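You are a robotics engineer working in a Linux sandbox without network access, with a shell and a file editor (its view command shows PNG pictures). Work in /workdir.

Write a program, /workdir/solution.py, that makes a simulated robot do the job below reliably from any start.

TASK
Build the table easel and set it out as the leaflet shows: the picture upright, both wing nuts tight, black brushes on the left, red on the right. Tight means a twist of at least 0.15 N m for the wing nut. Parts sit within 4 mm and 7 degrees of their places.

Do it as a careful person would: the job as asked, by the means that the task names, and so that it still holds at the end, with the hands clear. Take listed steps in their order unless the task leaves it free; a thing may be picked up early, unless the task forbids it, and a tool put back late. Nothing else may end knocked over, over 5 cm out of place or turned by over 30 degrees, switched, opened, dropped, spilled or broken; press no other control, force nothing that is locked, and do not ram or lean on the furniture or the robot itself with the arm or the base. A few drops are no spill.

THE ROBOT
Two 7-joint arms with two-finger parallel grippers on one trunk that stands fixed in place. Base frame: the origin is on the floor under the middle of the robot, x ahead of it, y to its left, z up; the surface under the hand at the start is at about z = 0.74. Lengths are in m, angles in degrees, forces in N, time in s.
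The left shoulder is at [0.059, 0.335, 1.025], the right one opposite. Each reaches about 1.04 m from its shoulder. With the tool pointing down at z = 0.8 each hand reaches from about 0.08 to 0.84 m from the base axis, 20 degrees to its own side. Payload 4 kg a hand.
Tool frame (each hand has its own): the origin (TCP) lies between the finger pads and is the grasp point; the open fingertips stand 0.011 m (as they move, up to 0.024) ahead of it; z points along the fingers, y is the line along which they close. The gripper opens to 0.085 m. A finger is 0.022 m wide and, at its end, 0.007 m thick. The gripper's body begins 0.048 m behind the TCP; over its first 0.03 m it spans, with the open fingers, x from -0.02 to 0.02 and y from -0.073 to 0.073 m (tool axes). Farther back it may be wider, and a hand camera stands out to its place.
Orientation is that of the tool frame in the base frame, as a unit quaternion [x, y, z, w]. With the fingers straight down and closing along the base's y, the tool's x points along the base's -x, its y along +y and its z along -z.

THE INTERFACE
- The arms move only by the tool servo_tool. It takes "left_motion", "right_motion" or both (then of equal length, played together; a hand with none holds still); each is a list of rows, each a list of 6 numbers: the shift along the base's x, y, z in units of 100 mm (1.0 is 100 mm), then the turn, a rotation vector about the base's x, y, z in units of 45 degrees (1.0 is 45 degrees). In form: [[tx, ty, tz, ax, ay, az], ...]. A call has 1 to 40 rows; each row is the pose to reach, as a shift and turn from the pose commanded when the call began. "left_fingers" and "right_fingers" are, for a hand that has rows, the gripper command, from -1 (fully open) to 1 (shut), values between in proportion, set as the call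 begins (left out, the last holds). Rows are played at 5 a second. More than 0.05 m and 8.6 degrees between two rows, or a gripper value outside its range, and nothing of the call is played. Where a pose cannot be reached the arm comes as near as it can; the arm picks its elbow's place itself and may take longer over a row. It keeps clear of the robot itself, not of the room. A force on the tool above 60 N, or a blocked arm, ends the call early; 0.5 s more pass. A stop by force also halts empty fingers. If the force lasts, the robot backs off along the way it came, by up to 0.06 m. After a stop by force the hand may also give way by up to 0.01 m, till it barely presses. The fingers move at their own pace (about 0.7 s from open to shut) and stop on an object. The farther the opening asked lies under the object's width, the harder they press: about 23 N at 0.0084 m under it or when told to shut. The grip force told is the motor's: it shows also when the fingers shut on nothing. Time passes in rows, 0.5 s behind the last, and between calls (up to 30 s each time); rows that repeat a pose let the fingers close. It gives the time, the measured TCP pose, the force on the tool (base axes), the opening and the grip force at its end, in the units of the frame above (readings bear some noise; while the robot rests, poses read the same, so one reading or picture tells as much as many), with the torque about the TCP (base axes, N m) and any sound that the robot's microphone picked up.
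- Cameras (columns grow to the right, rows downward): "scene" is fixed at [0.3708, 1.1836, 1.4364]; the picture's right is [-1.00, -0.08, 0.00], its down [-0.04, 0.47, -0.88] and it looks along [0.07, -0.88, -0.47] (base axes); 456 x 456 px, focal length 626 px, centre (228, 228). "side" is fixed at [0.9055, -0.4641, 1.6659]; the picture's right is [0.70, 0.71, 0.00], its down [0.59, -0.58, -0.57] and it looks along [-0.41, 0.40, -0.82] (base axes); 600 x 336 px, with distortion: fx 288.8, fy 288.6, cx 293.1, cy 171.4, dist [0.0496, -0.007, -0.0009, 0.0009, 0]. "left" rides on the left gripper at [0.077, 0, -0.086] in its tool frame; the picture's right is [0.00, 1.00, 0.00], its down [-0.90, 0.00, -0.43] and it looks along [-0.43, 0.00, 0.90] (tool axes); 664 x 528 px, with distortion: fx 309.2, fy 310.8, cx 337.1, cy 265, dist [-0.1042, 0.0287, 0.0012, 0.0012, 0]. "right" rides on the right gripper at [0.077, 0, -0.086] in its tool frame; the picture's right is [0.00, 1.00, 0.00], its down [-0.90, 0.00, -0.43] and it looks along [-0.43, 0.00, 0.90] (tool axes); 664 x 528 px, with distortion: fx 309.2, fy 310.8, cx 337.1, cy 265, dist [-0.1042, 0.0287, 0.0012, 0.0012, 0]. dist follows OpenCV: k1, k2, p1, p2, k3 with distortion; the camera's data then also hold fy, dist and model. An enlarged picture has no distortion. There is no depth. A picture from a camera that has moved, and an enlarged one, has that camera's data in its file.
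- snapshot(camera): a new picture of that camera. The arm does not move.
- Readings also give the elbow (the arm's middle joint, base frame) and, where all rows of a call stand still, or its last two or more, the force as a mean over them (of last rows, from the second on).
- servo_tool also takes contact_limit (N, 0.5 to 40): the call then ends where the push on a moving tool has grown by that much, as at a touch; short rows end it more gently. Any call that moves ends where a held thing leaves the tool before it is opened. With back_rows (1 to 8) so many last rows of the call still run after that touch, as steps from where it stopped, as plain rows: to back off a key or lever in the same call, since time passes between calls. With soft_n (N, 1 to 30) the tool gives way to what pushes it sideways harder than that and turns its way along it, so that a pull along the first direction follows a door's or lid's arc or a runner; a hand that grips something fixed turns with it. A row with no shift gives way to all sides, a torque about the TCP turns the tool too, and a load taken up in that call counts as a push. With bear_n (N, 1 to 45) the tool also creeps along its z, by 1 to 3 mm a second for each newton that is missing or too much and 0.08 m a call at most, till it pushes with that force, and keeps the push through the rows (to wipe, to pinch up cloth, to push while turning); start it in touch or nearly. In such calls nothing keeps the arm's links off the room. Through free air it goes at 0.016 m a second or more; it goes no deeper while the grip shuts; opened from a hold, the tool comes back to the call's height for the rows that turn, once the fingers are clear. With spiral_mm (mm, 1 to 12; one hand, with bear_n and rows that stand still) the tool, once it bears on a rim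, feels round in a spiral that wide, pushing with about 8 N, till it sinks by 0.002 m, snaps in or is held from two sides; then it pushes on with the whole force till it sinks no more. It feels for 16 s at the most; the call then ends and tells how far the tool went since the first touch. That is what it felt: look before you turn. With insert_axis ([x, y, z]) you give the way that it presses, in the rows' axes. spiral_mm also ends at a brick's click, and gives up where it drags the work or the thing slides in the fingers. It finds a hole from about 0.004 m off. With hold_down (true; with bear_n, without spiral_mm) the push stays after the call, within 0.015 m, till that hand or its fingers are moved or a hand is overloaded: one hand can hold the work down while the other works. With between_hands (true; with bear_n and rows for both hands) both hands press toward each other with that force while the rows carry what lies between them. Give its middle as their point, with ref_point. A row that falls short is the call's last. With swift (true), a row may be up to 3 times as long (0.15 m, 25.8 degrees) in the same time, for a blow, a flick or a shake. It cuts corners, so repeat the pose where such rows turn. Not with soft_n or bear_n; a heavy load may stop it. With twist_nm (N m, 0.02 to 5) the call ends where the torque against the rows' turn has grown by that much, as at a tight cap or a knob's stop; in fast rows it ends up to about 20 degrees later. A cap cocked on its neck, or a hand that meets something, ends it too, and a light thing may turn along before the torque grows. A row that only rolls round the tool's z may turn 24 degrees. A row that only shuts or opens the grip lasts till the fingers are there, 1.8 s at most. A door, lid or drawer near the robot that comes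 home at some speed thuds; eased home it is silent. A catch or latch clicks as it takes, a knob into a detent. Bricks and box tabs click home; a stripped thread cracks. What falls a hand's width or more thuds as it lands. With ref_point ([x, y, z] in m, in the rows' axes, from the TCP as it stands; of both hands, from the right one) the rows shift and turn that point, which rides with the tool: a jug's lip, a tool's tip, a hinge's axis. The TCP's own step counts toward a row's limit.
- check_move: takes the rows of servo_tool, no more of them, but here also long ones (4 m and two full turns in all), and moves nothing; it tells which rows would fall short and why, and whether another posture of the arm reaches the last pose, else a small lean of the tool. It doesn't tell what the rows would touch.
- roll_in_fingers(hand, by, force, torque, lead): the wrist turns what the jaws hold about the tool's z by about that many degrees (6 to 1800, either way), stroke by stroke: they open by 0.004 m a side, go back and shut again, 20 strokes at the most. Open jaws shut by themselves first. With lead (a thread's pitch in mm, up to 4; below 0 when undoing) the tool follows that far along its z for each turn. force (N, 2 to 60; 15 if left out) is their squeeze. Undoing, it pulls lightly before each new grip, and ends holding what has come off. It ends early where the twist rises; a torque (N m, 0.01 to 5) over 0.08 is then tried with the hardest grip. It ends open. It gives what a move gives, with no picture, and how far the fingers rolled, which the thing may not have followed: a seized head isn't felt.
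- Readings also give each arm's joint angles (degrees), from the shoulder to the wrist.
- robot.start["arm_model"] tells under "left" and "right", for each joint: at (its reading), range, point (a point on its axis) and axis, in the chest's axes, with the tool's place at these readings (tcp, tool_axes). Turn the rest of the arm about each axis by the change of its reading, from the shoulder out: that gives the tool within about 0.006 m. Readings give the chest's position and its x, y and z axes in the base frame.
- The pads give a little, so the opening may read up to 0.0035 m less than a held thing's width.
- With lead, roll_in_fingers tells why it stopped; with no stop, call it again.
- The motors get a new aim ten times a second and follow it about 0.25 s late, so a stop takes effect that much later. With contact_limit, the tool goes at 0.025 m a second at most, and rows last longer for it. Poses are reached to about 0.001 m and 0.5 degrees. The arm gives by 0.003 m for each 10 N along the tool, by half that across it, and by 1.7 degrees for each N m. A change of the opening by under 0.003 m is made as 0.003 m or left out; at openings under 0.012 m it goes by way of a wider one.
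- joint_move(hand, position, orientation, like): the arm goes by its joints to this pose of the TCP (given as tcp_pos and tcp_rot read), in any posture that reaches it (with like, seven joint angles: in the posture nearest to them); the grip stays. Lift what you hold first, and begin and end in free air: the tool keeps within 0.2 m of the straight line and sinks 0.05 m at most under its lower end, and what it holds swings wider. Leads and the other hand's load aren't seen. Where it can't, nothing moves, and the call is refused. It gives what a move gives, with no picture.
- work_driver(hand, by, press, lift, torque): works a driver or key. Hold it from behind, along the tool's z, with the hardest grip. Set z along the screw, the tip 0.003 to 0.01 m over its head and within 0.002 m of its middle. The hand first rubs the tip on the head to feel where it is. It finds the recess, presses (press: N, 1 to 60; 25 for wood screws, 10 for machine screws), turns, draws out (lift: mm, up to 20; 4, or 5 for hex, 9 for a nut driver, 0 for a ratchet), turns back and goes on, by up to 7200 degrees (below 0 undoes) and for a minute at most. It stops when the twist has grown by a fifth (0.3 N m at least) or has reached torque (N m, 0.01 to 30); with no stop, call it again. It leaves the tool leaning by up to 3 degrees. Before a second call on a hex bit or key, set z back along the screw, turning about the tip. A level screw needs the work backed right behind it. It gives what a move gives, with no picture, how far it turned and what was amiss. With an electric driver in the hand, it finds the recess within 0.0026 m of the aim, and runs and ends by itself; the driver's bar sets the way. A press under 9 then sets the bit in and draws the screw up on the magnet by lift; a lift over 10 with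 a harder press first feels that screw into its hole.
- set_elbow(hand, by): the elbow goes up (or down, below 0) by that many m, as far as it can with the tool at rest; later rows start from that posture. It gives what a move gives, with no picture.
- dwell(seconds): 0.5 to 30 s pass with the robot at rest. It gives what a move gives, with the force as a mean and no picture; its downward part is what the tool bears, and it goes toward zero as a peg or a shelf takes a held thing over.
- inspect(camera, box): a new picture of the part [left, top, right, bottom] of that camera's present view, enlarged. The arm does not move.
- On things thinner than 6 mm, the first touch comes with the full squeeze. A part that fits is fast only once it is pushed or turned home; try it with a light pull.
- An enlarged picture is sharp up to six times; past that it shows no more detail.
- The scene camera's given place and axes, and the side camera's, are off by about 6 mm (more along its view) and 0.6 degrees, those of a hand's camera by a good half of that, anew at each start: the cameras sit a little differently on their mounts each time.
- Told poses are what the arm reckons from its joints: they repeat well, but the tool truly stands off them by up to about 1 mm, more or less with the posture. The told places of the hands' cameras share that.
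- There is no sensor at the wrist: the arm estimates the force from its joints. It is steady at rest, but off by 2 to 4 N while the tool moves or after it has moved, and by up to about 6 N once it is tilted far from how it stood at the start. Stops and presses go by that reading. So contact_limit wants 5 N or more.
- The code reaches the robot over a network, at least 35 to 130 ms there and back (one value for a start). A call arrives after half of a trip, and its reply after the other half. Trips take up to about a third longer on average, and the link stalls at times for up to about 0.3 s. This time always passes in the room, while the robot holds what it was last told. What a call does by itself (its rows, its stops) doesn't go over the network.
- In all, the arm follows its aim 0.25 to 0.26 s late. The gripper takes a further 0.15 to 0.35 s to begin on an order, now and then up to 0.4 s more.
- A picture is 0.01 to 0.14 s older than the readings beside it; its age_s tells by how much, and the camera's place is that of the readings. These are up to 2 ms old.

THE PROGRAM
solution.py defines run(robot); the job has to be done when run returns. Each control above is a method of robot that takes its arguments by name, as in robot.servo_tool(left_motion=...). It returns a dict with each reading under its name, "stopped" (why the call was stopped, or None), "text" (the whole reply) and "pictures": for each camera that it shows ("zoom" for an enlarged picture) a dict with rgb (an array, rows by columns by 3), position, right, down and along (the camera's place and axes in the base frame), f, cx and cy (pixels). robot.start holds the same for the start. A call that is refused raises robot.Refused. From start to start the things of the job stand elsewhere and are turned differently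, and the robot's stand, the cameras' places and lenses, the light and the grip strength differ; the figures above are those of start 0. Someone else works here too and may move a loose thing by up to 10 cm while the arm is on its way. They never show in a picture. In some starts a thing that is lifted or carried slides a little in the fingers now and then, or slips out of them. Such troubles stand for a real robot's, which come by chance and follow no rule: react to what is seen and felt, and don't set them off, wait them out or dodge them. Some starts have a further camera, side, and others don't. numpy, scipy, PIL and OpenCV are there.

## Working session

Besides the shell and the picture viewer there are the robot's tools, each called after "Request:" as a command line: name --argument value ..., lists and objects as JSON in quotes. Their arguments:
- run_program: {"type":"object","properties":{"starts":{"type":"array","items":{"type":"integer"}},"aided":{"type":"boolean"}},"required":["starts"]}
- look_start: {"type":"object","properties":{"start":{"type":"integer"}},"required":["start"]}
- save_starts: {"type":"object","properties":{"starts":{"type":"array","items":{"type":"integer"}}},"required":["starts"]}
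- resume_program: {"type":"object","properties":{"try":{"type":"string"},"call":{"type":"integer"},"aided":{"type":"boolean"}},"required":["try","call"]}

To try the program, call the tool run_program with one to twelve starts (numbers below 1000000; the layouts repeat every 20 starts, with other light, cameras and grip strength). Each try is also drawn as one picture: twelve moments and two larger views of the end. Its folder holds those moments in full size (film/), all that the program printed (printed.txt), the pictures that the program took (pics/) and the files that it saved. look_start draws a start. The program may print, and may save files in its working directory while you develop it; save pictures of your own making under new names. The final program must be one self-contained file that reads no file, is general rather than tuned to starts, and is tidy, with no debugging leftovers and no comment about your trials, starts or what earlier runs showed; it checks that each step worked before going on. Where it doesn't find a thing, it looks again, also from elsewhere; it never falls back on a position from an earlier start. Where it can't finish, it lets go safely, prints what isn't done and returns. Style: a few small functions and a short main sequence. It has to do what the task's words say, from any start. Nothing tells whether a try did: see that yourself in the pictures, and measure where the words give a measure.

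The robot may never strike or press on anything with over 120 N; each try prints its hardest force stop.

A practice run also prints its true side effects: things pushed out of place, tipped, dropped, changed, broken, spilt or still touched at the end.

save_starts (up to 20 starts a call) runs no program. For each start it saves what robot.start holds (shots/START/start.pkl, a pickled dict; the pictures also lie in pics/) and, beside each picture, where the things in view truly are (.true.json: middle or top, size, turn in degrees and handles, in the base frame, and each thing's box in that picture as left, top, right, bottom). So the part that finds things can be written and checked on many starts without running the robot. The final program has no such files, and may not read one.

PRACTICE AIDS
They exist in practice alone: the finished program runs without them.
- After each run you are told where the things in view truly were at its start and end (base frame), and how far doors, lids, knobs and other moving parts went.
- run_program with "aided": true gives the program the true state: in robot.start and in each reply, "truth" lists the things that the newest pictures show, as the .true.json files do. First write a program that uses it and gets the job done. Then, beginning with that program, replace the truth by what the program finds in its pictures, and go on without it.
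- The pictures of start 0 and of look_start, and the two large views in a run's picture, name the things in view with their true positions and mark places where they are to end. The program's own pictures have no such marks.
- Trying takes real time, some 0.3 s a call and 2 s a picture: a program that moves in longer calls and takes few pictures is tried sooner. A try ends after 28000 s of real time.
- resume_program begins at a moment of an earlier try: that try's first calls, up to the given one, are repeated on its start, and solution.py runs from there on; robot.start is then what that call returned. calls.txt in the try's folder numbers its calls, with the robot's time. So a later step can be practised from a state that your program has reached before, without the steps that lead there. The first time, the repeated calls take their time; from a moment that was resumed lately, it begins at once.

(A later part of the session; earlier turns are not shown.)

```bash
cd /workdir; cat dev/e_hand.py
```

```text
# ----------------------------------------------------------------------------------------------
# The hands and what stands around them
# ----------------------------------------------------------------------------------------------
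ROOM = 0.018        # the least gap to things on a way through the air
SLIDE = 0.015       # and that much more under a load, which may slide in the fingers
LOOK_LEANS = (10, 25, -10, 40)      # how the wrist may lean toward the shoulder for a look, the best first


class Trouble(Exception):
    """A step did not work."""


class Lost(Trouble):
    """A part is not where it was thought to be."""

    def __init__(self, part):
        super().__init__(f'the {part.kind} is not where it was')
        self.part = part


class Missing(Trouble):
    """A part is nowhere to be seen."""


class Part:
    def __init__(self, kind, pose):
        self.kind, self.pose, self.shape = kind, pose, SHAPES[kind]
        self.seat = None        # once it is built in, its place in the base's frame
        self.fast = False       # whether it has been checked there
        self.lay = pose         # where it was last at rest
        self.colour = None
        self.failed = []        # grips that did not work on it

    @property
    def middle(self):
        corners = corners_of(self.shape.boxes)
        return carry(self.pose, (corners.min(axis=0) + corners.max(axis=0)) / 2)

    @property
    def boxes(self):
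        return self.pose @ self.shape.boxes


class Bench:
    """All that is known of the table."""

    def __init__(self, robot):
        self.parts, self.lost = [], []
        self.finds = []                     # the kinds and places of what searches have turned up
        self.strays = np.zeros((0, 6))      # points in the scans, with their colours, that no part accounts for
        self.gaps = np.zeros(0)             # how near to each of them a part has been
        self.clutter = NO_BOXES
        self.table = Shape().solid((0, -1000, 640), (1300, 1000, 740)).boxes
        self.hands = {side: Hand(robot, side, self) for side in SIDES}

    def add(self, part):
        self.parts.append(part)
        self.note(self.strays, self.gaps)

    def all(self, kind):
        return [part for part in self.parts if part.kind == kind]

    @property
    def base(self):
        return self.all('base')[0]

    def seated(self, seat):
        return next((part for part in self.parts if np.array_equal(part.seat, seat)), None)

    @property
    def built(self):
        """The base, the uprights on it, and then the other parts that are in their seats."""
        seated = [part for part in self.parts if part.seat is not None]
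        return [self.base] + sorted(seated, key=lambda part: part.kind != 'upright')

    def screens(self, *but):
        """The boxes of the parts that are at rest, which may hide things from a camera."""
        but += tuple(hand.load for hand in self.hands.values())
        return np.concatenate([NO_BOXES] + [part.boxes for part in self.parts if part not in but])

    def things(self, *but):
        return np.concatenate([self.screens(*but), self.table, self.clutter])

    def obstacles(self, hand):
        return np.concatenate([self.things(), hand.other.boxes()])

    def floor(self, points, *but):
        """The height of whatever would bear a thing laid down at each of the points."""
        heights = np.full(len(points), TABLE)
        for box in self.screens(*but):
            top = box[2, 3] + np.abs(box[2, :3]).max()
            if top < TABLE + 0.065:
                heights[(distance_to([box], np.c_[points[:, :2], np.full(len(points), box[2, 3])]) < MM) & (heights < top)] = top
        return heights

    def distances(self, points):
        """How far each point lies from the nearest part, the trays' bare floors aside."""
        return distance_to([box for part in self.parts for box in part.boxes[part.kind in PACKED:]], points[:, :3])

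    def note(self, points, gaps=np.inf):
        """Keeps the points that no part accounts for, and makes columns to keep clear of where they crowd."""
        gaps = np.minimum(gaps, self.distances(points))
        self.strays, self.gaps, points = points[gaps > 0.005], gaps[gaps > 0.005], points[gaps > 0.025]
        if self.parts:
            points = points[distance_to([self.base.boxes[0] @ np.diag([1, 1, 30, 1])], points[:, :3]) > 0.01]
        voxels, counts = np.unique(np.floor((points[:, :3] - TABLE * Z) / 0.015), axis=0, return_counts=True)
        heights = {(x, y): z for x, y, z in voxels[counts > 30] if z > 0}
        self.clutter = np.array([at(15 * x + 7.5, 15 * y + 7.5, TABLE / MM) @ np.diag([0.0075, 0.0075, 0.015 * (z + 1), 1])
                                 for (x, y), z in heights.items()]).reshape(-1, 4, 4)

    def tops(self, *but):
        """Points on the things that are tall enough to be in a forearm's way."""
        corners = corners_of(self.things(*but))
        return np.unique(np.round(corners[corners[:, 2] > TABLE + 0.15] / 0.03), axis=0) * 0.03


class Hand:
    """One arm with its gripper and camera. pose is where the tool is meant to be, felt where it reads."""

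    def __init__(self, robot, side, bench):
        self.robot, self.side, self.bench = robot, side, bench
        self.chain = Chain(robot.start, side)
        self.mount, self.bias = np.zeros(6), np.eye(4)
        self.lens = View(robot.start['pictures'][side], self.mount)
        self.load = None                        # the part in the fingers
        self.hold = self.taken = None           # its pose in the tool's frame: now, and as it was taken
        self.width = 0.0                        # the opening as it was taken
        self.misses = 0                         # how often it has failed to put its load in
        self.read(robot.start)
        self.pose = self.felt

    @property
    def other(self):
        return self.bench.hands['left' if self.side == 'right' else 'right']

    @property
    def felt(self):
        return self.told @ self.bias

    def boxes(self):
        """The gripper in the base frame."""
        return self.felt @ gripper_boxes(round(self.opening, 3))

    def read(self, reply):
        self.told = shift(*reply[self.side + '_tcp_pos'])
        self.told[:3, :3] = Rotation.from_quat(reply[self.side + '_tcp_rot']).as_matrix()
        self.joints = np.array(reply[self.side + '_joint angles'], float)
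        self.force = np.array(reply[self.side + '_ft_force'], float)
        self.torque = np.array(reply[self.side + '_ft_torque'], float)
        self.opening = reply[self.side + '_opening']
        if self.load:
            self.load.pose = self.felt @ self.hold
            if self.opening < self.width - 3.5 * MM or 'left the tool' in (reply['stopped'] or ''):
                part, self.load, self.pose = self.load, None, self.felt
                raise Lost(part)

    def pick_up(self, part, hold):
        self.load, self.hold, self.taken, self.width, self.misses = part, hold, hold, self.opening, 0

    @property
    def grip(self):
        """The grip that the hand has on its load."""
        return types.SimpleNamespace(pose=inv(self.hold), width=self.width, open=self.width + 9 * MM, blind=False)

    def let_go(self):
        self.load = None
        self.fingers(self.width + 9 * MM)

    def back_off(self, distance):
        """Draws the fingers back along themselves."""
        start = self.felt if apart(self.pose, self.felt)[0] > 3 * MM else self.pose
        self.follow(line(start, start @ shift(z=-0.015), 0.005) + line(start @ shift(z=-0.015), start @ shift(z=-distance), 0.015))
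        self.pose = self.felt

    def follow(self, poses, **options):
        """Plays one row for each pose. Gives the reason if it was stopped."""
        for first in range(0, len(poses), 40):
            some = poses[first:first + 40]
            rows = [[*(place_of(pose) - place_of(self.pose)) * 10, *turn_of(pose @ inv(self.pose)) / 45] for pose in some]
            try:
                reply = self.robot.servo_tool(**{self.side + '_motion': np.round(rows, 6).tolist()}, **options)
            except self.robot.Refused as refusal:
                raise Trouble(str(refusal)) from refusal
            self.read(reply)
            astray = reply['stopped'] or 'bear_n' in options or 'soft_n' in options
            self.pose = self.felt if astray else some[-1]
            if reply['stopped']:
                return reply['stopped']
        return None

    def go(self, *poses, step=0.025, **options):
        return self.follow(path_through([self.pose, *poses], step)[1:] + [poses[-1]], **options)

    def aim(self, pose):
        """Goes to a pose nearby, and then makes up for what the arm is off by."""
        for _ in range(3):
            self.go(pose, step=0.004)
            if apart(self.felt, pose)[0] < 0.6 * MM:
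                break
            self.settle()

    def creep(self, pose, way, step, limit):
        """Goes along the way to the pose, unless it is held up twice on end by limit N. Gives the way that is left."""
        left, stalls = (place_of(pose) - place_of(self.felt)) @ way, 0
        for _ in range(12):
            stop = self.go(moved(pose, -max(left - 1.5 * MM, 0) * way), pose, step=step, contact_limit=limit)
            before, left = left, (place_of(pose) - place_of(self.felt)) @ way
            stalls = stalls + 1 if left > before - 1.2 * MM else 0
            trace('  creep', left * 1000, stop and 'stop', self.force)
            if not stop or left < 1.2 * MM or stalls > 1:
                break
        return left

    def fingers(self, opening):
        command = float(np.clip(1 - 2 * opening / FULL_OPENING, -1, 1))
        self.follow([self.pose], **{self.side + '_fingers': command})

    def look(self, points=None):
        """A new picture from this hand's camera, enlarged about the points if they fill little of it."""
        box = None
        if points is not None:
            self.lens.told = self.felt @ CAMERA
            pixels = self.lens.project(points)
            middle, half = (pixels.max(axis=0) + pixels.min(axis=0)) / 2, np.ptp(pixels, axis=0) / 2 + 12
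            half = np.array(self.lens.size) / 2 * max(0.2, *(2 * half / self.lens.size))
            if half[0] < 0.4 * self.lens.size[0]:
                middle = np.clip(middle, half, self.lens.size - half)
                box = [int(value) for value in (*middle - half, *middle + half)]
        if box:
            picture = self.robot.inspect(camera=self.side, box=box)['pictures']['zoom']
        else:
            picture = self.robot.snapshot(camera=self.side)['pictures'][self.side]
        view = View(picture, self.mount)
        self.bias = inv(self.told) @ view.told @ inv(CAMERA)
        self.settle()
        view.screens = np.concatenate([self.boxes()[:11], self.other.boxes()])
        if self.load:
            self.load.pose = self.felt @ self.hold
        return view

    def look_past_load(self, points=None):
        """Like look, for fitting other things than the load."""
        view = self.look(points)
        if self.load:
            view.screens = np.concatenate([view.screens, self.load.boxes])
        return view

    def settle(self):
        """With the tool in free air, brings the pose that it is meant to have nearer to the one that it has."""
        distance, angle = apart(self.pose, self.felt)
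        self.pose = self.felt if distance > 2 * MM or angle > 0.8 else line(self.pose, self.felt, distance / 3.5 + 1e-9)[0]

    def travel(self, goal, then=(), short=False):
        """Takes the tool to the goal by a clear way, in a posture that lets it go on through the poses in then.

        With short it stays in free air, before the last straight piece."""
        for ahead in (None, 0.42, 0.55):
            if ahead:
                self.rise_to(ahead, 0.25 * SIDES[self.side], 1.12)
            route = self.best_route(goal, then)
            if route:
                return self.drive(*route[:2], route[2][:1] if short else route[2])
        raise Trouble('there is no clear way for the arm')

    def drive(self, leave, posture, arrive):
        """Servoes through some poses, swings to the posture if there is one, and servoes through the others."""
        if posture is None:
            stop = self.follow(leave + arrive + arrive[-1:])
        else:
            stop = self.follow(leave) or self.swing(posture) or self.go(arrive[0]) or self.follow(arrive[1:] + arrive[-1:])
        if stop or apart(self.felt, arrive[-1])[0] > max(6 * MM, self.gap_finder()(self.felt) * 2):
            self.pose = self.felt
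            trace('short', arrive[-1], self.felt, self.joints, posture)
            raise Trouble(stop or 'the arm fell short')
        self.settle()

    def best_route(self, goal, then=()):
        """The first route that is about as good as can be, else the best of them, else None."""
        self.mind_surroundings()
        wanted = self.chain.postures_for([goal, *then], self.joints)
        if not wanted:
            raise Trouble('the arm cannot reach there')
        best = np.inf, None
        for cost, route in itertools.islice(self.routes(goal, then, wanted), 60):
            best = min(best, (cost, route), key=lambda option: option[0])
            if best[0] < wanted[0][0] + 0.6:
                break
        return best[1]

    def routes(self, goal, then, wanted):
        """Clear routes to the goal with their costs, the shortest first."""
        chain, gap = self.chain, self.gap_finder(SLIDE)
        limit = max(BEARABLE, chain.strain(self.joints[None])[0] + 1)
        onward = path_through([goal, *then], 0.1, 20)
        outs = [(out, *chain.track(self.joints, line(self.pose, out, 0.03), limit)) for out in self.ways_out(self.pose)]
        pairs = itertools.product([out[:2] for out in outs if np.isfinite(out[2][0])], self.ways_out(goal))
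        for (out, start), back in sorted(pairs, key=lambda pair: length_of([self.pose, pair[0][0], pair[1], goal])):
            leave = [] if out is self.pose else line(self.pose, out, 0.02) + [out]
            arrive = [back] if back is goal else [back] + line(back, goal, 0.02)
            if all(gap(pose) > ROOM for pose in line(out, back, 0.015, 4)):
                end, strain = chain.track(start, line(out, back, 0.04) + arrive, limit)
                cost = 0.02 * strain[0] + chain.track(end, onward)[1][0]
                yield cost, (leave + line(out, back, 0.04), None, arrive)
            for cost, posture in wanted:
                end, strain = chain.track(posture, line(goal, back, 0.03))
                postures = np.linspace(start[0], end[0], int(np.abs(end - start).max() / 2) + 2)
                if max(strain[0], *chain.strain(postures)) < limit and all(gap(pose) > ROOM for pose in chain.forward(postures)[0]):
                    yield cost + 0.02 * strain[0] + 0.3, (leave, end[0], arrive)

    def mind_surroundings(self):
        self.chain.avoid = np.concatenate([self.other.chain.column, self.other.chain.limbs(self.other.joints)[0]])
        self.chain.tops = self.bench.tops()

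    def gap_finder(self, slid=0.0):
        """A function that tells how near to things the gripper and its load, if it slid down, come with the tool at a pose."""
        gripper, obstacles = gripper_boxes(round(self.opening, 3)), self.bench.obstacles(self)
        load = self.hold @ self.load.shape.boxes if self.load else NO_BOXES
        return lambda pose: clearance(np.concatenate([pose @ gripper, pose @ load, moved(pose, -slid * Z) @ load]), obstacles, ROOM + MM)

    def ways_out(self, pose):
        """Poses in free air that the tool gets to in a straight line without coming nearer to anything."""
        gap, air = self.gap_finder(), self.gap_finder(SLIDE)
        least, found = min(gap(pose) - 1.5 * MM, 0.011), [pose] * bool(air(pose) > ROOM)
        for way in unit([Z, Z - X, Z - 0.2 * X, Z - pose[:3, 2], -pose[:3, 2], Z + 0.3 * Y, Z - 0.3 * Y]):
            for step in range(1, 27):
                out = moved(pose, 0.01 * step * way)
                if gap(out) < least:
                    break
                if step in (4, 8, 15, 26) and air(out) > ROOM and all(apart(out, other)[0] > 0.035 for other in found):
                    found.append(out)
        return found

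    def swing(self, posture):
        """Moves the joints straight to the posture, a piece at a time."""
        for step in np.linspace(self.joints, posture, int(np.abs(posture - self.joints).max() / 50) + 2)[1:]:
            pose = self.chain.forward(step)[0][0]
            try:
                reply = self.robot.joint_move(hand=self.side, position=place_of(pose).tolist(), like=step.tolist(),
                                              orientation=Rotation.from_matrix(pose[:3, :3]).as_quat().tolist())
            except self.robot.Refused as refusal:
                trace('refused', refusal, self.joints, step)
                return str(refusal)
            self.read(reply)
            self.pose = self.felt
            if reply['stopped']:
                return reply['stopped']
        return None

    def travel_to_easiest(self, goals, flaw=lambda goal: 0):
        """Goes to one of the goals; the earlier ones in the list are the better."""
        self.mind_surroundings()
        gap = self.gap_finder(SLIDE)
        goals = [goal for goal in goals if gap(goal) > ROOM]
        costs = [self.chain.effort([goal], self.joints) + 0.03 * rank + 3 * flaw(goal) for rank, goal in enumerate(goals)]
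        for rank in np.argsort(costs)[:min(5, np.isfinite(costs).sum())]:
            route = self.best_route(goals[rank])
            if route:
                return self.drive(*route)
        raise Trouble('there is no room for the hand')

    @property
    def yaw(self):
        return yaw_of(self.pose @ ry(180))

    def go_and_look(self, target, distance, yaws=None, leans=LOOK_LEANS, points=None, unlike=None):
        """A view of the target from about that distance, the wrist leant toward the shoulder, unlike another view."""
        yaws = self.yaw + np.array([0, 35, -35, 80, -80, 180]) if yaws is None else yaws
        axis = unit(np.cross(Z, self.chain.points[1] - target))
        eye = place_of(CAMERA) + distance * unit((-0.26, 0, 0.97))
        goals = [shift(*target) @ turn(axis * lean) @ pointing(yaw, 0) @ shift(*-eye) for lean in leans for yaw in yaws]
        things = self.bench.screens()
        eyes = [place_of(goal @ CAMERA) for goal in goals]
        self.travel_to_easiest([goal for goal, eye in zip(goals, eyes)
                                if not (unlike and np.linalg.norm(eye - place_of(unlike.pose)) < 0.35 * distance)],
                               lambda goal: hidden(place_of(goal @ CAMERA), around(shift(*target + 0.015 * Z), 0.012), things).mean())
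        return self.look_past_load(points)

    def scan(self):
        """Three views, each a small step from the first."""
        camera, views = self.pose @ CAMERA, [self.look()]
        for step in (shift(x=0.04), shift(y=0.04)):
            self.travel(camera @ step @ inv(CAMERA))
            views.append(self.look())
        return views

    def rise_to(self, x, y, z):
        """Goes to that place, pointing down."""
        self.travel_to_easiest([shift(x, y, z) @ pointing(self.yaw + more, 0) for more in (0, 25, -25, 60, -60)])

    def park(self):
        """Takes the hand out of the other's way."""
        place = np.array([0.38, 0.45 * SIDES[self.side], 1.1])
        if np.linalg.norm(place_of(self.pose) - place) > 0.03:
            self.rise_to(*place)
```

```bash
cd /workdir; cat dev/f_survey.py
```

```text
# ----------------------------------------------------------------------------------------------
# Finding things
# ----------------------------------------------------------------------------------------------
SURE = 0.64         # the least support with which a part counts as seen
PLAIN = 0.75        # and with which there is no need to look further
CELL = 0.002
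CELLS = np.stack(np.meshgrid(np.arange(0.1, 1.05, CELL), np.arange(-0.8, 0.8, CELL), [0.0], indexing='ij'), -1)[:, :, 0]


def top_view(view, height):
    """The view's colours at the cells of a level plane, the table's grey as 1, and which cells it shows."""
    points = CELLS + height * Z
    pixels = view.project(points)
    colours = view.sample(view.rgb, pixels).astype(np.float32) + 4
    shown = view.inside(pixels) & ~hidden_cells(view, height, view.screens)
    return colours / view.grey, shown


def hidden_cells(view, height, boxes):
    """The cells of a level plane that the boxes hide from the view."""
    eye, mask = place_of(view.pose), np.zeros(CELLS.shape[:2], np.uint8)
    for corners in corners_of(boxes).reshape(-1, 8, 3):
        if height < corners[:, 2].max() and corners[:, 2].min() < eye[2]:
            cast = eye + (corners - eye) * (eye[2] - height) / np.clip(eye[2] - corners[:, 2:], 0.005, eye[2] - height)
            cv2.fillConvexPoly(mask, cv2.convexHull(np.round((cast - CELLS[0, 0])[:, 1::-1] / CELL).astype(np.int32)), 1)
    return mask > 0


def is_wood(colours):
    return colours[..., 0] > 1.28 * colours[..., 2]


def is_felt(colours):
    return (colours[..., 1] > 1.05 * colours[..., 0]) & (colours[..., 1] > 0.95 * colours[..., 2]) & (colours[..., 0] < 0.6)


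def vote(views, height, test):
    """For each cell, the share of the views that show it which find the test true."""
    tops = [top_view(view, height) for view in views]
    return sum(shown & test(colours) for colours, shown in tops) / np.maximum(1, sum(shown for _, shown in tops))


def rectangles(votes, size, band, yaws, count):
    """Where rectangles lie that have the votes in a band inside their outline and none outside, the best first."""
    offsets = np.stack(np.meshgrid(*[np.arange(-110, 111) * CELL] * 2, [0.0], indexing='ij'), -1)[:, :, 0]
    scores = []
    for yaw in yaws:
        over = (np.abs(carry(rz(-yaw), offsets))[..., :2] - np.array(size) / 2).max(axis=2)
        inner, border = (over < 0) & (over > -band), (over >= 0) & (over < 0.014)
        kernel = inner / inner.sum() - border / border.sum()
        scores.append(cv2.filter2D(np.float32(votes), -1, kernel, borderType=cv2.BORDER_CONSTANT))
    best, turns, found = np.max(scores, axis=0), np.argmax(scores, axis=0), []
    while len(found) < count and best.max() > 0.02:
        cell = np.unravel_index(best.argmax(), best.shape)
        found.append(shift(*CELLS[cell] + TABLE * Z) @ rz(yaws[turns[cell]]))
        trace('  rectangle', found[-1], best.max())
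        best[np.linalg.norm(CELLS - CELLS[cell], axis=2) < max(0.025, 0.4 * max(size))] = 0
    return found


def locate(views, shape, guess, reach, turning, screens=NO_BOXES):
    """A shape that lies flat within reach mm and turning degrees of the guess: its pose and the views' support."""
    step = max(1.0, reach / 8)
    pose, _ = search(views, shape, guess, grid((reach, step), (reach, step), None, None, None, (turning, step * 0.6)), step, screens)
    return refine(views, shape, pose, (step * 2, step * 2, 0.3, 0.05, 0.05, step), (step + 1, 2, 1, 0.7), screens)


def find_base(bench, views):
    """The base is the wooden rectangle that has its edges."""
    guesses = rectangles(vote(views, 0.76, is_wood), (0.2, 0.3), 0.1, range(-40, 41, 2), 3)
    changes = grid((21, 3), (21, 3), None, None, None, (4, 2))
    fits = [search([view], SHAPES['base'], guess, changes, 3) for guess in guesses for view in views]
    if not fits:
        raise Trouble('the base was not found')
    trace('bases', np.array([fit[1] for fit in fits]))
    bench.parts.append(Part('base', max(fits, key=lambda fit: fit[1])[0]))


def calibrate(hand):
    """Finds how the hand's camera sits on its mount, from its fingers and from views of the base all round."""
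    base, views, places = hand.bench.base, [], []
    first, way = hand.yaw, np.sign(hand.joints[6])
    for yaw, distance, leans in ((140, 0.32, (10, 25, -5)), (80, 0.26, (30, 15, 0)), (20, 0.3, (15, 30, 0))):
        views.append(hand.go_and_look(carry(base.pose, (0, 0, 0.03)), distance, first + way * (yaw + np.array([0, 25])), leans))
        pose, _ = search(views[-1:], base.shape, base.pose, grid((22, 2), (22, 2), (8, 8), None, None, (3, 1.5)), 2)
        places.append(place_of(refine(views[-1:], base.shape, pose, (4, 4, 8, 0.3, 0.3, 2), (4, 3, 2, 1))[0]))
    terms = np.concatenate([np.c_[np.eye(3)[:, :2], -view.pose[:3, :3]] for view in views])
    solution = np.linalg.lstsq(terms, np.concatenate(places - base.pose[2, 3] * Z), rcond=None)[0]
    hand.mount[:3] += solution[2:] / MM
    guess = shift(*solution[:2], base.pose[2, 3]) @ rz(yaw_of(pose))
    base.pose, support = refine(views, base.shape, guess, (3, 3, 0.3, 0.02, 0.02, 2), (3, 2, 1.5, 1, 0.7),
                                fingers=pad_shape(hand.opening))
    trace('calibrate', hand.side, hand.mount, base.pose, support)
    if support < 0.5:
        raise Trouble('the base does not look as it should')
    return views


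def find_tray(bench, hand, kind, middle, views):
    """The tray on that hand's side of the base, and the parts packed in it."""
    beside = (CELLS[..., 1] - bench.base.pose[1, 3]) * SIDES[hand.side] > 0.2
    full = Shape().include(SHAPES[kind], np.eye(4))
    for name, place in PACKED[kind]:
        full.include(SHAPES[name], place)
    for guess in rectangles(vote(views, 0.748, is_felt) * beside, (0.26, 0.22), 0.02, range(-40, 41, 2), 2):
        view = hand.go_and_look(place_of(guess), 0.42)
        guesses = candidates([view], full, guess @ at(-middle), grid((78, 3), (15, 3), None, None, None, (4, 2)), 2.5, count=5)
        pose, support = max((locate([view], full, pose, 6, 2) for pose, _ in guesses), key=lambda fit: fit[1])
        trace(kind, pose, support)
        if support > 0.5:
            bench.parts += [Part(kind, pose)] + [Part(name, pose @ place) for name, place in PACKED[kind]]
            return view
    raise Trouble(f'the {kind} was not found')


def points_of(scans):
    """The points that the scans show on and above the table."""
    points = np.concatenate([stereo(views[0], *others) for views in scans for others in (views[1:], views[:0:-1])])
    return points[((points[:, :3] > (0.14, -0.8, TABLE - 0.012)) & (points[:, :3] < (1.05, 0.8, 1.05))).all(axis=1)]


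def chroma_match(kind, colours):
    """From 0 to 1, how well each colour suits the kind of part."""
    if kind not in CHROMAS:
        return np.ones(len(colours))
    return np.exp(-0.5 * ((-np.diff(np.log(colours)) - CHROMAS[kind]) ** 2).sum(axis=1) / 0.13 ** 2)


def leads(bench, kind, points, near, count):
    """Places where points of the part's colour make a patch of about its size, with nothing tall on it."""
    def tally(weights):
        cells = [np.append(values, values[-1] + CELL) - CELL / 2 for values in (CELLS[:, 0, 0], CELLS[0, :, 1])]
        return np.histogram2d(points[:, 0], points[:, 1], cells, weights=weights)[0]
    low = points[:, 2] < TABLE + 0.075
    weights = low * np.clip(bench.distances(points) / 0.012 - 0.25, 0, 1) ** 2 * (0.06 + chroma_match(kind, points[:, 3:]))
    votes = np.minimum(cv2.GaussianBlur(tally(weights), (0, 0), 1.5), 1)
    votes /= 1 + 3 * cv2.blur(tally(~low * 1.0), (35, 35)) + (np.linalg.norm((CELLS - near)[..., :2], axis=2) / 0.5) ** 2
    width, length = FOOTPRINTS[kind]
    return rectangles(votes, np.array([width + 8, length + 8]) * MM, 0.02, range(0, 180, 6 if length > 100 else 45), count)


def bedded(bench, frame, length):
    """The frame raised and sloped so that a thing of that length along its y lies on whatever is there."""
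    steps = np.linspace(-0.5, 0.5, 30) * length * MM
    heights = bench.floor(carry(frame, np.outer(steps, Y))) - frame[2, 3]
    slopes = (heights[15:, None] - heights[:15]) / (steps[15:, None] - steps[:15])
    middles = heights[:15] - slopes * steps[:15]
    return frame @ shift(z=middles.max()) @ rx(np.degrees(np.arctan(slopes.flat[middles.argmax()])))


def recognise(bench, kind, lead, views):
    """The pose in which the part, lying in any way about the lead, suits the views best, and their support."""
    shape, screens, length = SHAPES[kind], bench.screens(), FOOTPRINTS[kind][1]
    if length > 100:
        frames = [bedded(bench, lead, length) @ rz(yaw) for yaw in (0, 180)]
        changes, blur = grid((14, 2), (34, 2), None, None, None, (8, 2)), 2.0
    else:
        floors = np.unique(np.round(bench.floor(around(lead, 0.012)), 3))
        frames = [moved(lead, (floor - TABLE) * Z) @ rz(yaw) for floor in floors for yaw in range(0, 360, 15)]
        changes, blur = grid((13.5, 1.5), (13.5, 1.5)), 1.3
    guesses = [(*search(views[:1], shape, frame @ rest, inv(rest) @ changes @ rest, blur, screens), index)
               for index, rest in enumerate(RESTS[kind]) for frame in frames]
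    guesses = [guess for index in range(len(RESTS[kind]))
               for guess in sorted(guesses, key=lambda guess: -guess[1] * (guess[2] == index))[:3]]
    spread = np.repeat((3, min(10, 400 / length)), 3)
    fits = [(*refine(views, shape, pose, spread, (4, 3, 2, 1.5, 1, 0.7), screens), index) for pose, _, index in guesses]
    fits = sorted(fits, key=lambda fit: 0.01 * fit[2] - fit[1])[:3]
    return max(((pose, credit(bench, kind, pose, views) - 0.02 * bool(index)) for pose, _, index in fits), key=lambda fit: fit[1])


def credit(bench, kind, pose, views):
    """The support for a part at the pose, each view by itself, less where it has the wrong colour or has misled before."""
    shape, screens, supports, colours = SHAPES[kind], bench.screens(), [], []
    for view in views:
        pixels = view.project(carry(pose, view.contour(shape, pose, screens)[0]))
        if len(pixels) > 24:
            inner = view.sample(view.rgb, 0.85 * pixels + 0.15 * pixels.mean(axis=0))
            colours.append(chroma_match(kind, (inner + 4.0) / view.grey).mean())
            supports.append(refine([view], shape, pose, np.repeat((1, 100 / FOOTPRINTS[kind][1]), 3), (1.5, 1, 0.7), screens)[1])
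    trace('recognise', kind, pose, np.array(supports), np.array(colours), clearance(pose @ shape.boxes, np.concatenate([screens, bench.table])) * 1000)
    if not supports or clearance(pose @ shape.boxes, np.concatenate([screens, bench.table])) < -4 * MM:
        return 0.0
    misled = sum(other == kind and np.linalg.norm(place - place_of(pose)) < 0.02 for other, place in bench.finds)
    return np.mean(supports) - CHANCE.get(kind, 0) - 0.1 * (max(colours) < 0.08) - 0.03 * min(misled, 3)


def nearest_hand(bench, place):
    hand = bench.hands['left' if place[1] > 0 else 'right']
    hand.other.park()
    hand.fingers(FULL_OPENING)
    return hand


def examine(bench, kind, lead):
    """Looks closely at a lead from two sides. Gives the pose that suits the part best there, and its support."""
    hand, radius = nearest_hand(bench, place_of(lead)), FOOTPRINTS[kind][1] * MM / 2 + 0.02
    views = [hand.go_and_look(place_of(lead), 0.27 + radius / 2, points=around(lead, radius))]
    views.append(hand.go_and_look(place_of(lead), 0.27 + radius / 2, points=around(lead, radius), unlike=views[0]))
    return recognise(bench, kind, lead, views)


def find(bench, kind, near, points=None, scans=13):
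    """Finds a part that the bench does not know of: among the points, else in new scans ever farther from near."""
    places = [np.array([x, y, TABLE]) for x in (0.35, 0.55, 0.75) for y in (-0.5, -0.2, 0.1, 0.4)]
    places = [near] + sorted(places, key=lambda place: np.linalg.norm(place - near))
    tried, best = [], (None, SURE)
    for place in [None] * (points is not None) + places[:scans]:
        with contextlib.suppress(Trouble):
            if place is not None:
                hand = nearest_hand(bench, place)
                hand.go_and_look(place, 0.4)
                points = points_of([hand.scan()])
            for lead in leads(bench, kind, points, near, 4):
                if best[1] < PLAIN and sum(apart(lead, other)[0] < 0.015 for other in tried) < 2:
                    tried.append(lead)
                    best = max(best, examine(bench, kind, lead), key=lambda fit: fit[1])
        if best[0] is not None:
            bench.finds.append((kind, place_of(best[0])))
            return best[0]
    raise Missing(f'the {kind} was not found')


def survey(bench, aside):
    """Finds all the parts, and whatever else stands about, with the hands that far out to the sides."""
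    scans, bench.parts = [], []
    for side, hand in bench.hands.items():
        hand.other.park()
        hand.mount[:] = 0
        for ahead, tilt in ((0.35, 0), (0.57, 12)):
            hand.travel_to_easiest([shift(ahead, aside * SIDES[side], 1.15) @ pointing(yaw, tilt) for yaw in (0, -15, 15)])
            scans.append(hand.scan())
    bench.note(points_of(scans))
    views = [views[0] for views in scans]
    find_base(bench, views)
    for side, kind, middle in (('left', 'wood tray', -35), ('right', 'small tray', -23)):
        bench.hands[side].other.park()
        views += calibrate(bench.hands[side])
        views.append(find_tray(bench, bench.hands[side], kind, middle, views))
        check_packed(bench, kind, views[-1])
    bench.note(points_of(scans))
    for kind in sorted(2 * LOOSE, reverse=True):
        with contextlib.suppress(Missing):
            bench.add(Part(kind, find(bench, kind, place_of(bench.all('small tray')[0].pose), bench.strays, scans=0)))


def find_kit(bench):
    """Surveys the table, and again from other places if that fails."""
    for aside in (0.24, 0.14, 0.34):
        try:
            return survey(bench, aside)
        except Trouble as trouble:
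            trace('SURVEY', trouble)
            failure = trouble
    raise failure


def check_packed(bench, kind, view):
    """Keeps those of a tray's parts that the view shows in their places."""
    for part in bench.parts[-len(PACKED[kind]):]:
        pose, support = refine([view], part.shape, part.pose, (2, 2, 0.4, 0.4, 0.4, 1.5), screens=bench.screens(part))
        trace('packed', part.kind, inv(part.pose) @ pose, support)
        if part.kind == 'brush':
            colour = np.median(view.sample(view.rgb, view.project(carry(part.pose, np.outer(np.arange(50, 105, 5) * MM, Z)))), axis=0)
            part.colour = 'red' if colour[0] > 1.4 * colour[1] + 10 else 'black'
            trace(part.colour, colour)
        if support < 0.3:
            bench.parts.remove(part)
```

```bash
cd /workdir; cat dev/g_grips.py
```

```text
# ----------------------------------------------------------------------------------------------
# Choosing grips
# ----------------------------------------------------------------------------------------------
READY = 0.06        # how far the fingers stand back from a part before they take it


class Grip:
    """The tool's pose in a part's frame. The pads lie about the frame's origin and reach under mm below it."""

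    def __init__(self, frame, tilt, width, under, cost=0.0, play=14, grounded=False, blind=False):
        sine, cosine = np.sin(np.radians(max(abs(tilt), 0.01))), np.cos(np.radians(tilt))
        behind = under * sine / cosine
        ahead = min(under * cosine / sine, 22 / cosine - behind)
        way = 1 if tilt >= 0 else -1
        corner = frame @ at(way * (behind - ahead) / 2, 0, -under)
        self.pose = corner @ pointing(0, tilt) @ at(-11 * way, 0, -finger_tip(width * MM))
        self.width, self.open, self.cost = width * MM, (width + play) * MM, cost
        self.grounded = grounded        # whether the fingertips go down to the floor
        self.blind = blind              # whether the part will turn as the fingers shut


class Goal:
    """Where a part is to be put. It hovers before the mouth, goes in along the way by depth, and is let go drop short."""

    def __init__(self, pose, way=-Z, depth=0.0, drop=0.0, hover=0.02, cost=0.0, turned=None, twist=0):
        self.pose, self.way, self.depth, self.drop, self.hover = pose, way, depth, drop, hover
        self.cost, self.turned, self.twist = cost, turned, twist

    def short(self, distance):
        return moved(self.pose, -distance * self.way)


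class Handling:
    """How a kind of part is handled, in mm and in its own frame.

    grips serve while it stands upright, pinches (point, axis and width) however it lies. It is lifted by lift
    and taken home by step. turns are the poses, from its seat, in which it may be put in, and it is aimed that far
    to the front where the seat has its play there. The hand steps aside by peek for a second view of the seat."""

    def __init__(self, grips, pinches, lift, step, turns=(np.eye(4),), drop=0, hover=12, front=0.0, peek=45, twist=0):
        self.grips, self.pinches, self.turns, self.front, self.twist = grips, pinches, turns, front, twist
        self.lift, self.drop, self.hover, self.peek = lift * MM, drop * MM, hover * MM, peek * MM
        self.way, self.depth = unit(step), np.linalg.norm(step) * MM

    def goal(self, seat, turned):
        pose = seat @ at(-self.front) @ turned
        return Goal(pose, pose[:3, :3] @ self.way, self.depth, self.drop, self.hover, turned=turned, twist=self.twist)


def slat_grips(width, height, unders, end, middle=True, play=10):
    """Across a slat, at its middle or, leaning outward, at either end."""
    grips = [Grip(at(z=height) @ rz(yaw), tilt, width, under, abs(tilt) / 60 - under / 30, play)
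             for yaw in (-90, 90) for tilt in (0, -20, 20, -35, 35) for under in unders if middle]
    return grips + [Grip(at(0, side * end, height) @ rz(-90 * side * np.sign(tilt)), tilt, width, under,
                         0.5 + abs(tilt) / 100 - under / 30 + (tilt < 0), play)
                    for side in (-1, 1) for tilt in (38, 48, 58, -55, -62) for under in unders]


def slat_pinches(width, thickness):
    return [((0, y, thickness / 2), axis, size) for y in (0, -35, 35) for axis, size in ((X, width), (Z, thickness))]


ROUND = range(-180, 180, 30)
SPINS = [rz(angle) for angle in ROUND]
HANDLING = {
    'upright': Handling([Grip(at(z=height) @ rz(yaw), tilt, 18, 14, abs(tilt - 50) / 40 + height / 200 + abs(yaw) / 200, 20)
                         for height in (125, 145, 170) for tilt in (25, 34, 42, 50, 58) for yaw in (0, -90, 90)],
                        [((0, 0, z), axis, 18) for z in (100, 125, 150, 175) for axis in (X, Y)], 60, (0, 0, -30),
                        [rz(0), rz(180)]),
    'peg': Handling([Grip(at(-18) @ rx(roll), tilt, 14, 8, abs(tilt - 40) / 60 + abs(roll) / 40, 10)
                     for tilt in (15, 24, 33, 42) for roll in (0, -20, 20)],
                    [((x, 0, 0), Y, 14) for x in (-16, -8)], 25, (26, 0, 0), [rx(angle) for angle in range(-60, 61, 15)],
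                    peek=24),
    'ledge': Handling(slat_grips(48, 9, (7.5,), 82, middle=False, play=6), slat_pinches(48, 16), 40, (0, 0, -148),
                      hover=34, front=0.7),
    'picture': Handling([Grip(at(z=95) @ rz(yaw) @ at(ahead), tilt, 12, 10, abs(tilt) / 60 + abs(ahead) / 60, 12) for yaw in (-90, 90)
                         for tilt, ahead in ((0, 10), (0, 22), (0, -22), (-15, 0), (-15, 22), (15, 0), (15, -22), (-28, 0), (28, 0))],
                        [((0, y, z), X, 12) for y, z in ((0, 93), (0, 12), (-62, 60), (62, 60))],
                        45, (0, 0, -12), [at(-6) @ ry(-lean) @ at(6) for lean in (1, 5, 9)], front=1.3),
    'clamp bar': Handling(slat_grips(48, 7, (5.5, 11), 70), slat_pinches(48, 14), 35, (0, 0, -27), hover=41, front=1),
    'head rail': Handling(slat_grips(24, 5, (3.5, 9), 62), slat_pinches(24, 10), 30, (0, 0, -21), front=0.5),
    'washer': Handling([Grip(at(z=1) @ rz(yaw), tilt, 18, 3.5, abs(tilt + 25) / 40, 10)
                        for yaw in ROUND for tilt in (0, -20, 20, -35)],
                       [((0, 0, 1), spin[:3, 0], 18) for spin in SPINS[:6]], 25, (0, 0, -11), SPINS, drop=5, peek=24),
    'nut': Handling([Grip(at(z=7) @ rz(yaw), tilt, 14, 4.5, abs(tilt + 15) / 30, 10)
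                     for yaw in (-90, 90) for tilt in (0, -10, -20, -28, -38, -48)],
                    [((0, 0, 15), Y, 32)], 25, (0, 0, -9), [rz(angle) for angle in range(0, 360, 20)],
                    drop=5, peek=24, twist=90),
    'palette': Handling([Grip(at(z=9) @ rz(yaw), tilt, 46, 6, abs(tilt) / 60, 10)
                         for yaw in (-90, 90) for tilt in (0, -15, 15, -30, 30)],
                        slat_pinches(46, 16), 30, (0, 0, -6), [rz(0), rz(180)]),
    'pot': Handling([Grip(at(z=30) @ rz(yaw), tilt, 44, 14, abs(tilt) / 80)
                     for yaw in ROUND for tilt in (0, -13, 13, -28, 28, -45, 45)],
                    [((0, 0, 26), axis, 44) for axis in (X, Y)], 50, (0, 0, -10), SPINS),
    'brush': Handling([Grip(at(z=95) @ rz(yaw), tilt, 10.4, 12, abs(tilt - 50) / 40)
                       for yaw in ROUND for tilt in (34, 42, 50, 58)],
                      [((0, 0, z), X, 10.4) for z in (55, 75, 95, 120)], 65, (0, 0, -35), SPINS),
}


def pinches_of(part):
    """Where the part may be pinched as it lies: middle, axis, width in mm and cost. A nut may be grabbed any way."""
    pinches = [(carry(part.pose, np.array(point) * MM), part.pose[:3, :3] @ axis, width, 0)
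               for point, axis, width in HANDLING[part.kind].pinches]
    if part.kind != 'nut':
        return [pinch for pinch in pinches if abs(pinch[1][2]) < 0.5 or part.kind == 'picture']
    (middle, axis, width, _), points = pinches[0], carry(part.pose, part.shape.edges[:, 0])
    pinches = [(middle - abs(axis[2]) * width * MM / 2 * Z, unit(axis * (1, 1, 0)), width, 0)] * bool(abs(axis[2]) < 0.5)
    for frame in map(rz, range(0, 180, 20)):
        spans = carry(inv(frame), points)
        middle = (spans.min(axis=0) + spans.max(axis=0)) / 2
        pinches += [(carry(frame, middle + aside * MM * X), frame[:3, 1], np.ptp(spans[:, 1]) / MM, 4 + abs(aside) / 7)
                    for aside in (0, -7, 7)]
    return pinches


def pinch_grips(bench, part):
    """Grips from above for the part's pinches, as deep as the floor allows."""
    grips = []
    for middle, axis, width, cost in pinches_of(part):
        frame = shift(*middle)
        frame[:3, 1:3] = np.c_[axis, unit(Z - axis[2] * axis)]
        frame[:3, 0] = np.cross(frame[:3, 1], frame[:3, 2])
        height = (middle[2] - bench.floor(middle[None], part)[0]) / MM - 0.5 - abs(axis[2]) * (width / 2 + 12.5)
        tilts = (0, 20) if cost else (0, 15, 30) if part.kind == 'nut' else (0, 15, 30, 45, 58)
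        grips += [Grip(inv(part.pose) @ frame @ rz(yaw), tilt, width, under, cost + 2.5 + (tilt / max(tilts)) ** 2 - under / 15,
                       6 if cost else 10, grounded=under == height, blind=cost > 0)
                  for yaw in (0, 180) for tilt in {*tilts, *np.negative(tilts)}
                  for under in min(12, height) - np.array([0, 2, 4.5]) if under == height or under > 2.5]
    return grips


def crowding(poses, opening, obstacles):
    """A cost for how near to things the gripper comes on its way through the poses."""
    gripper, poses = gripper_boxes(round(opening, 3)), np.array(path_through(poses, 0.025))[:, None]
    tips = clearance((poses @ gripper[TIPS]).reshape(-1, 4, 4), obstacles, 0.004)
    body = clearance((poses @ np.delete(gripper, TIPS, axis=0)).reshape(-1, 4, 4), obstacles, 0.015) if tips > 0.3 * MM else 0
    return np.inf if body < 2 * MM else (0.004 - tips) * 100 + (0.015 - body) * 80


def taking(part, grip):
    """The tool's poses before a part, on it, and with the part lifted."""
    taken = part.pose @ grip.pose
    return [taken @ shift(z=-READY), taken, moved(taken, HANDLING[part.kind].lift * Z)]


def placing(goal, grip):
    """The tool's poses with a part before its goal, in it, and after it has been let go."""
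    placed = [goal.short(goal.drop) @ rz(-angle) @ grip.pose for angle in range(0, goal.twist + 1, 30)]
    return [goal.short(goal.depth + goal.hover) @ grip.pose, *placed, placed[-1] @ shift(z=-0.04)]


def ways_to_take(bench, part, *but):
    """The grips that there is room for, each with its cost."""
    things, found = bench.things(part, *but), []
    for grip in HANDLING[part.kind].grips * bool(part.pose[2, 2] > 0.9) + pinch_grips(bench, part):
        poses = taking(part, grip)
        if clearance(grip.pose @ gripper_boxes(round(grip.width, 3))[10:], part.shape.boxes) > 2 * MM:
            cost = grip.cost + crowding(poses[1:], grip.width, things)
            cost += np.isfinite(cost) and crowding(poses[:2], grip.open, things)
            found.append((cost + 1.5 * sum(apart(grip.pose, other)[1] < 10 for other in part.failed), grip))
    return [(cost, grip) for cost, grip in found if np.isfinite(cost)]


def seat_goals(part, seat):
    """A function that gives the part's goals in its seat for a grip."""
    how = HANDLING[part.kind]
    goals = [how.goal(seat, turned) for turned in how.turns]
    for goal in goals:
        goal.cost = apart(goal.pose, part.pose)[1] / 150
    by_barrel = lambda grip: abs(grip.pose[0, 1]) > 0.95 and grip.pose[2, 2] < -0.6 and grip.width < 16 * MM
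    return lambda grip: goals if part.kind != 'nut' or by_barrel(grip) else []


def ways_to_hold(hand, busy, tries):
    """How the hand can take an upright by its screw, clear of the other's poses: cost, upright and grip, the best first."""
    others, options = np.concatenate([pose @ gripper_boxes(0.025) for pose in busy]), []
    for upright in hand.bench.all('upright'):
        things = hand.bench.things(upright)
        for yaw, tilt in itertools.product(ROUND, (-55, -40, -25, -8, 8, 25, 40, 55)):
            grip = at(z=205) @ rz(yaw) @ pointing(0, tilt) @ at(-8 * np.sign(tilt), 0, -finger_tip(0.006))
            poses = [upright.pose @ at(z=55) @ grip, upright.pose @ grip]
            gap = hand.chain.may_reach(poses) and min(clearance(pose @ gripper_boxes(0.024), others, 0.05) for pose in poses)
            if gap > 0.02:
                options.append((crowding(poses, 0.024, things) + (0.05 - gap) * 40 + abs(tilt) / 30, upright, grip, poses))
    options = [(cost + hand.chain.effort(poses, hand.joints), upright, grip)
               for cost, upright, grip, poses in sorted(options, key=lambda option: option[0])[:tries]]
    return sorted([option for option in options if np.isfinite(option[0])], key=lambda option: option[0])


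def plan_seat(bench, part, seat, holder=None):
    """Like plan, for putting the part in the seat. A peg has to leave the other hand room to hold the easel."""
    def holding(hand, grip, goal):
        ways = ways_to_hold(hand.other, placing(goal, grip), 12)
        return ways[0][0] / 2 + 1 / len(ways) if ways else np.inf
    return plan(bench, part, seat_goals(part, seat), holder, holding if part.kind == 'peg' else None)


def free_spots(bench, part):
    """Level places on the base, the trays or the table between them, with room for the part at some turn."""
    lying = np.concatenate([corners_of(other.boxes[:1]) for other in bench.parts if other.kind in (*PACKED, 'base')])
    low, high = lying.min(axis=0) + 0.04, lying.max(axis=0) + (0.1, -0.04, 0)
    width, length = np.array(FOOTPRINTS[part.kind]) * MM / 2 + 0.008
    width += 0.012 * (length > 0.04)
    patch = np.array([(x, y, 0) for x in np.linspace(-width, width, 5) for y in np.linspace(-length, length, 5 + int(length / 0.004))])
    frames = [shift(x, y, TABLE) @ rz(yaw) for x in np.arange(low[0], high[0], 0.015) for y in np.arange(low[1], high[1], 0.015)
              for yaw in ((0,) if length < 0.04 else (0, 90))]
    floors = bench.floor(np.concatenate([carry(frame, patch) for frame in frames]), part).reshape(len(frames), -1)
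    spots = [moved(frame, (floor[0] - TABLE) * Z) for frame, floor in zip(frames, floors)
             if np.ptp(floor) < 2 * MM and floor[0] < TABLE + 0.02]
    room, things = shift(z=0.054) @ np.diag([width, length, 0.05, 1]), bench.things(part)
    places = np.array([place_of(spot) for spot in spots]).reshape(-1, 3)
    costs = np.linalg.norm(places - (0.46, (part.middle[1] + bench.base.pose[1, 3]) / 2, TABLE), axis=1)
    costs += 5 * np.maximum(0, 0.11 - distance_to(things, places + 0.13 * Z))
    found = []
    for spot in (spots[index] for index in np.argsort(costs)):
        if len(found) < 14 and all(apart(spot, other)[0] > 0.075 for other in found) and clearance((spot @ room)[None], things) > 0:
            found.append(spot)
    return found


def rest_goals(bench, part):
    """A function that gives the goals for setting the part down with a grip, best in a way better than it lies now."""
    spots, rests = free_spots(bench, part), RESTS[part.kind]
    likeness = [rest[2, :3] @ part.pose[2, :3] for rest in rests]
    same, now = np.argmax(np.minimum(likeness, 0.7)), np.argmax(likeness)
    yaws = range(0, 360, 30 if FOOTPRINTS[part.kind][1] < 64 else 180)

    def goals(grip, ranks=None):
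        found = []
        for rank, rest in enumerate(rests[:ranks]):
            down = (rest @ grip.pose)[:3, 2]
            tilt = np.degrees(np.arccos(np.clip(-down[2], -1, 1)))
            lean = np.clip(tilt - 40, 0, LEANS.get(part.kind, 0))
            pose = turn(unit(np.cross(down, -Z)) * lean) @ rest
            lowest = [corners_of(boxes)[:, 2].min() for boxes in (
                pose @ part.shape.boxes, pose @ grip.pose @ gripper_boxes(round(grip.open, 3))[TIPS])]
            rise = max(lean / 25 * MM - lowest[0], 0.002 - lowest[1]) if lean else max(0, 0.0005 - lowest[1])
            if tilt - lean < 68 and rise + lowest[0] < 0.013 and (rank == now or not grip.blind):
                cost = rank + 4 * (rank >= same) + (tilt - lean) / 60 + (rise + lowest[0]) * 100
                found += [Goal(spot @ rz(yaw) @ shift(z=rise) @ pose, cost=cost + 0.1 * index, turned=spot @ rz(yaw) @ rest)
                          for index, spot in enumerate(spots) for yaw in yaws]
        return found
    return goals


def plan_rest(bench, part, seat, holder):
    """Like plan, for setting the part down so that it can go to the seat, if any, at once or after one more move."""
    goals_for, known = rest_goals(bench, part), {}

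    def outlook(hand, grip, goal):
        if goal.turned.tobytes() not in known:
            now, part.pose = part.pose, goal.turned
            cost = plan_seat(bench, part, seat)[0]
            if not np.isfinite(cost) and goal.turned[2, :3] @ RESTS[part.kind][0][2, :3] < 0.9:
                cost = 3 + plan(bench, part, lambda grip: goals_for(grip, 1))[0]
            known[goal.turned.tobytes()], part.pose = np.clip(cost / 2 - 3, 0, 7), now
        return known[goal.turned.tobytes()]
    return plan(bench, part, goals_for, holder, None if seat is None else outlook)


def plan_release(bench, hand):
    """Like plan, for setting the load down just as it is held."""
    part = hand.load
    foot = shift(*part.middle[:2], corners_of(np.concatenate([part.boxes, hand.boxes()]))[:, 2].min() - 2 * MM)
    goals = [Goal(spot @ rz(yaw) @ inv(foot) @ part.pose) for spot in free_spots(bench, part) for yaw in range(0, 360, 90)]
    return plan(bench, part, lambda grip: goals, hand)


def pushing(part, frame, spread, changes):
    """Openings, each with the tool's poses before and behind a part and as it pushes it along the frame's x through the changes."""
    for opening, yaw, tilt in itertools.product({spread, 0}, (0, 180), (0, 25, -25, 45, -45)):
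        gripper, touch = gripper_boxes(opening), frame @ pointing(yaw, tilt)
        touch = moved(touch, (frame[2, 3] + 2 * MM - corners_of(touch @ gripper[TIPS])[:, 2].min()) * Z)
        while clearance(touch @ gripper, part.boxes) <= 0:
            touch = moved(touch, -2 * MM * frame[:3, 0])
        start = moved(touch, -7 * MM * frame[:3, 0])
        yield opening, [start @ shift(z=-READY), start, *(change @ touch for change in changes)]


def awkwardness(bench, part, pose):
    """A cost for how hard the part would be to take at that pose."""
    there = Part(part.kind, pose)
    ways = [(cost, hand, taking(there, grip)) for cost, grip in ways_to_take(bench, there, part) for hand in bench.hands.values()]
    ways = sorted([way for way in ways if way[1].chain.may_reach(way[2])], key=lambda way: way[0])[:10]
    costs = sorted([cost + hand.chain.effort(poses, hand.joints) for cost, hand, poses in ways] + [10] * 4)
    return np.mean(costs[:4]) + 10 * apart(pose, bench.base.pose)[0]


def plan_push(bench, part):
    """How to slide a part to where it is easier to take: cost, hand, opening, the tool's poses and the part's new pose."""
    things, now, best = bench.things(part), awkwardness(bench, part, part.pose), (np.inf, None, None, None, None)
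    floor, lengthwise = bench.floor(part.middle[None], part)[0], part.pose[:3, :3] @ RESTS[part.kind][0][1, :3]
    foot = shift(*part.middle[:2], floor) @ rz(np.degrees(np.arctan2(lengthwise[1], lengthwise[0])))
    for yaw in range(0, 360, 90 if FOOTPRINTS[part.kind][1] > 100 else 45):
        frame = foot @ rz(yaw)
        spread = round(np.clip(np.ptp(carry(inv(frame), corners_of(part.boxes))[:, 1]) / 2 - 0.01, 0, 0.07), 3)
        for steps, bend in itertools.product((3, 7, 12, 16), (0, -3, 3) if spread > 0.04 else (0,)):
            changes = [frame @ np.linalg.matrix_power(at(10) @ rz(bend), step) @ inv(frame) for step in range(steps + 1)]
            after = changes[-1] @ part.pose
            free = all(clearance(shift(z=3 * MM) @ change @ part.boxes, things) > 0 for change in changes[1:])
            free = free and bench.floor(carry(changes[-1], [part.middle]), part)[0] > floor - 0.008
            then = awkwardness(bench, part, after) if free else np.inf
            for opening, poses in pushing(part, frame, spread, changes) if then < min(now, best[0]) else ():
                cost = then + steps / 20 + (spread - opening) * 40 + crowding(poses, opening, things)
                for hand in bench.hands.values() if cost < best[0] else ():
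                    way = cost + hand.chain.effort(poses, hand.joints), hand, opening, poses, after
                    best = min(best, way, key=lambda option: option[0])
    trace('plan', 'push', best[0], *((best[1].side, best[2], best[3][1], best[4]) if best[1] else ()))
    return best


def plan(bench, part, goals_for, holder=None, outlook=None):
    """The best hand, grip and goal for moving the part, after their cost. The holder, if any, keeps its grip."""
    things, options = bench.things(part), []
    for hand in bench.hands.values():
        hand.chain.avoid, hand.chain.tops = hand.other.chain.column, bench.tops(part)
    for cost, grip in [(0, holder.grip)] if holder else ways_to_take(bench, part):
        for hand in [holder] if holder else bench.hands.values():
            across = max(0, (bench.base.pose[1, 3] - part.pose[1, 3]) * SIDES[hand.side]) * 6
            if holder or hand.chain.may_reach(taking(part, grip)):
                options += [(cost + goal.cost + across, hand, grip, goal) for goal in goals_for(grip)]
    to_take = functools.cache(lambda hand, grip: hand.chain.effort(taking(part, grip), hand.joints))
    best, tries = (np.inf, None, None, None), 0
    for cost, hand, grip, goal in sorted(options, key=lambda option: option[0]):
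        if cost >= best[0] - 0.2 or tries > (25 if best[0] - cost < 2 else 100):
            break
        last = placing(goal, grip)
        if hand.chain.may_reach(last) and (holder or cost + to_take(hand, grip) < best[0]):
            cost += crowding(last, grip.width + 8 * MM, things)
            if cost < best[0] - 0.2:
                effort = hand.chain.effort(([] if holder else taking(part, grip)) + last, hand.joints)
                if not holder and effort > to_take(hand, grip) + 3:
                    effort = min(effort, to_take(hand, grip) + hand.chain.effort(last, hand.joints) + 1.5)
                cost += effort
                cost += outlook(hand, grip, goal) if outlook and cost < best[0] else 0
                best, tries = min(best, (cost, hand, grip, goal), key=lambda option: option[0]), tries + 1
    trace('plan' if 'outlook' not in (sys._getframe(1).f_code.co_name, sys._getframe(2).f_code.co_name) else '    later', part.kind, best[0], tries, *((best[1].side, best[2].pose, best[3].turned) if best[1] else ()))
    return best
```

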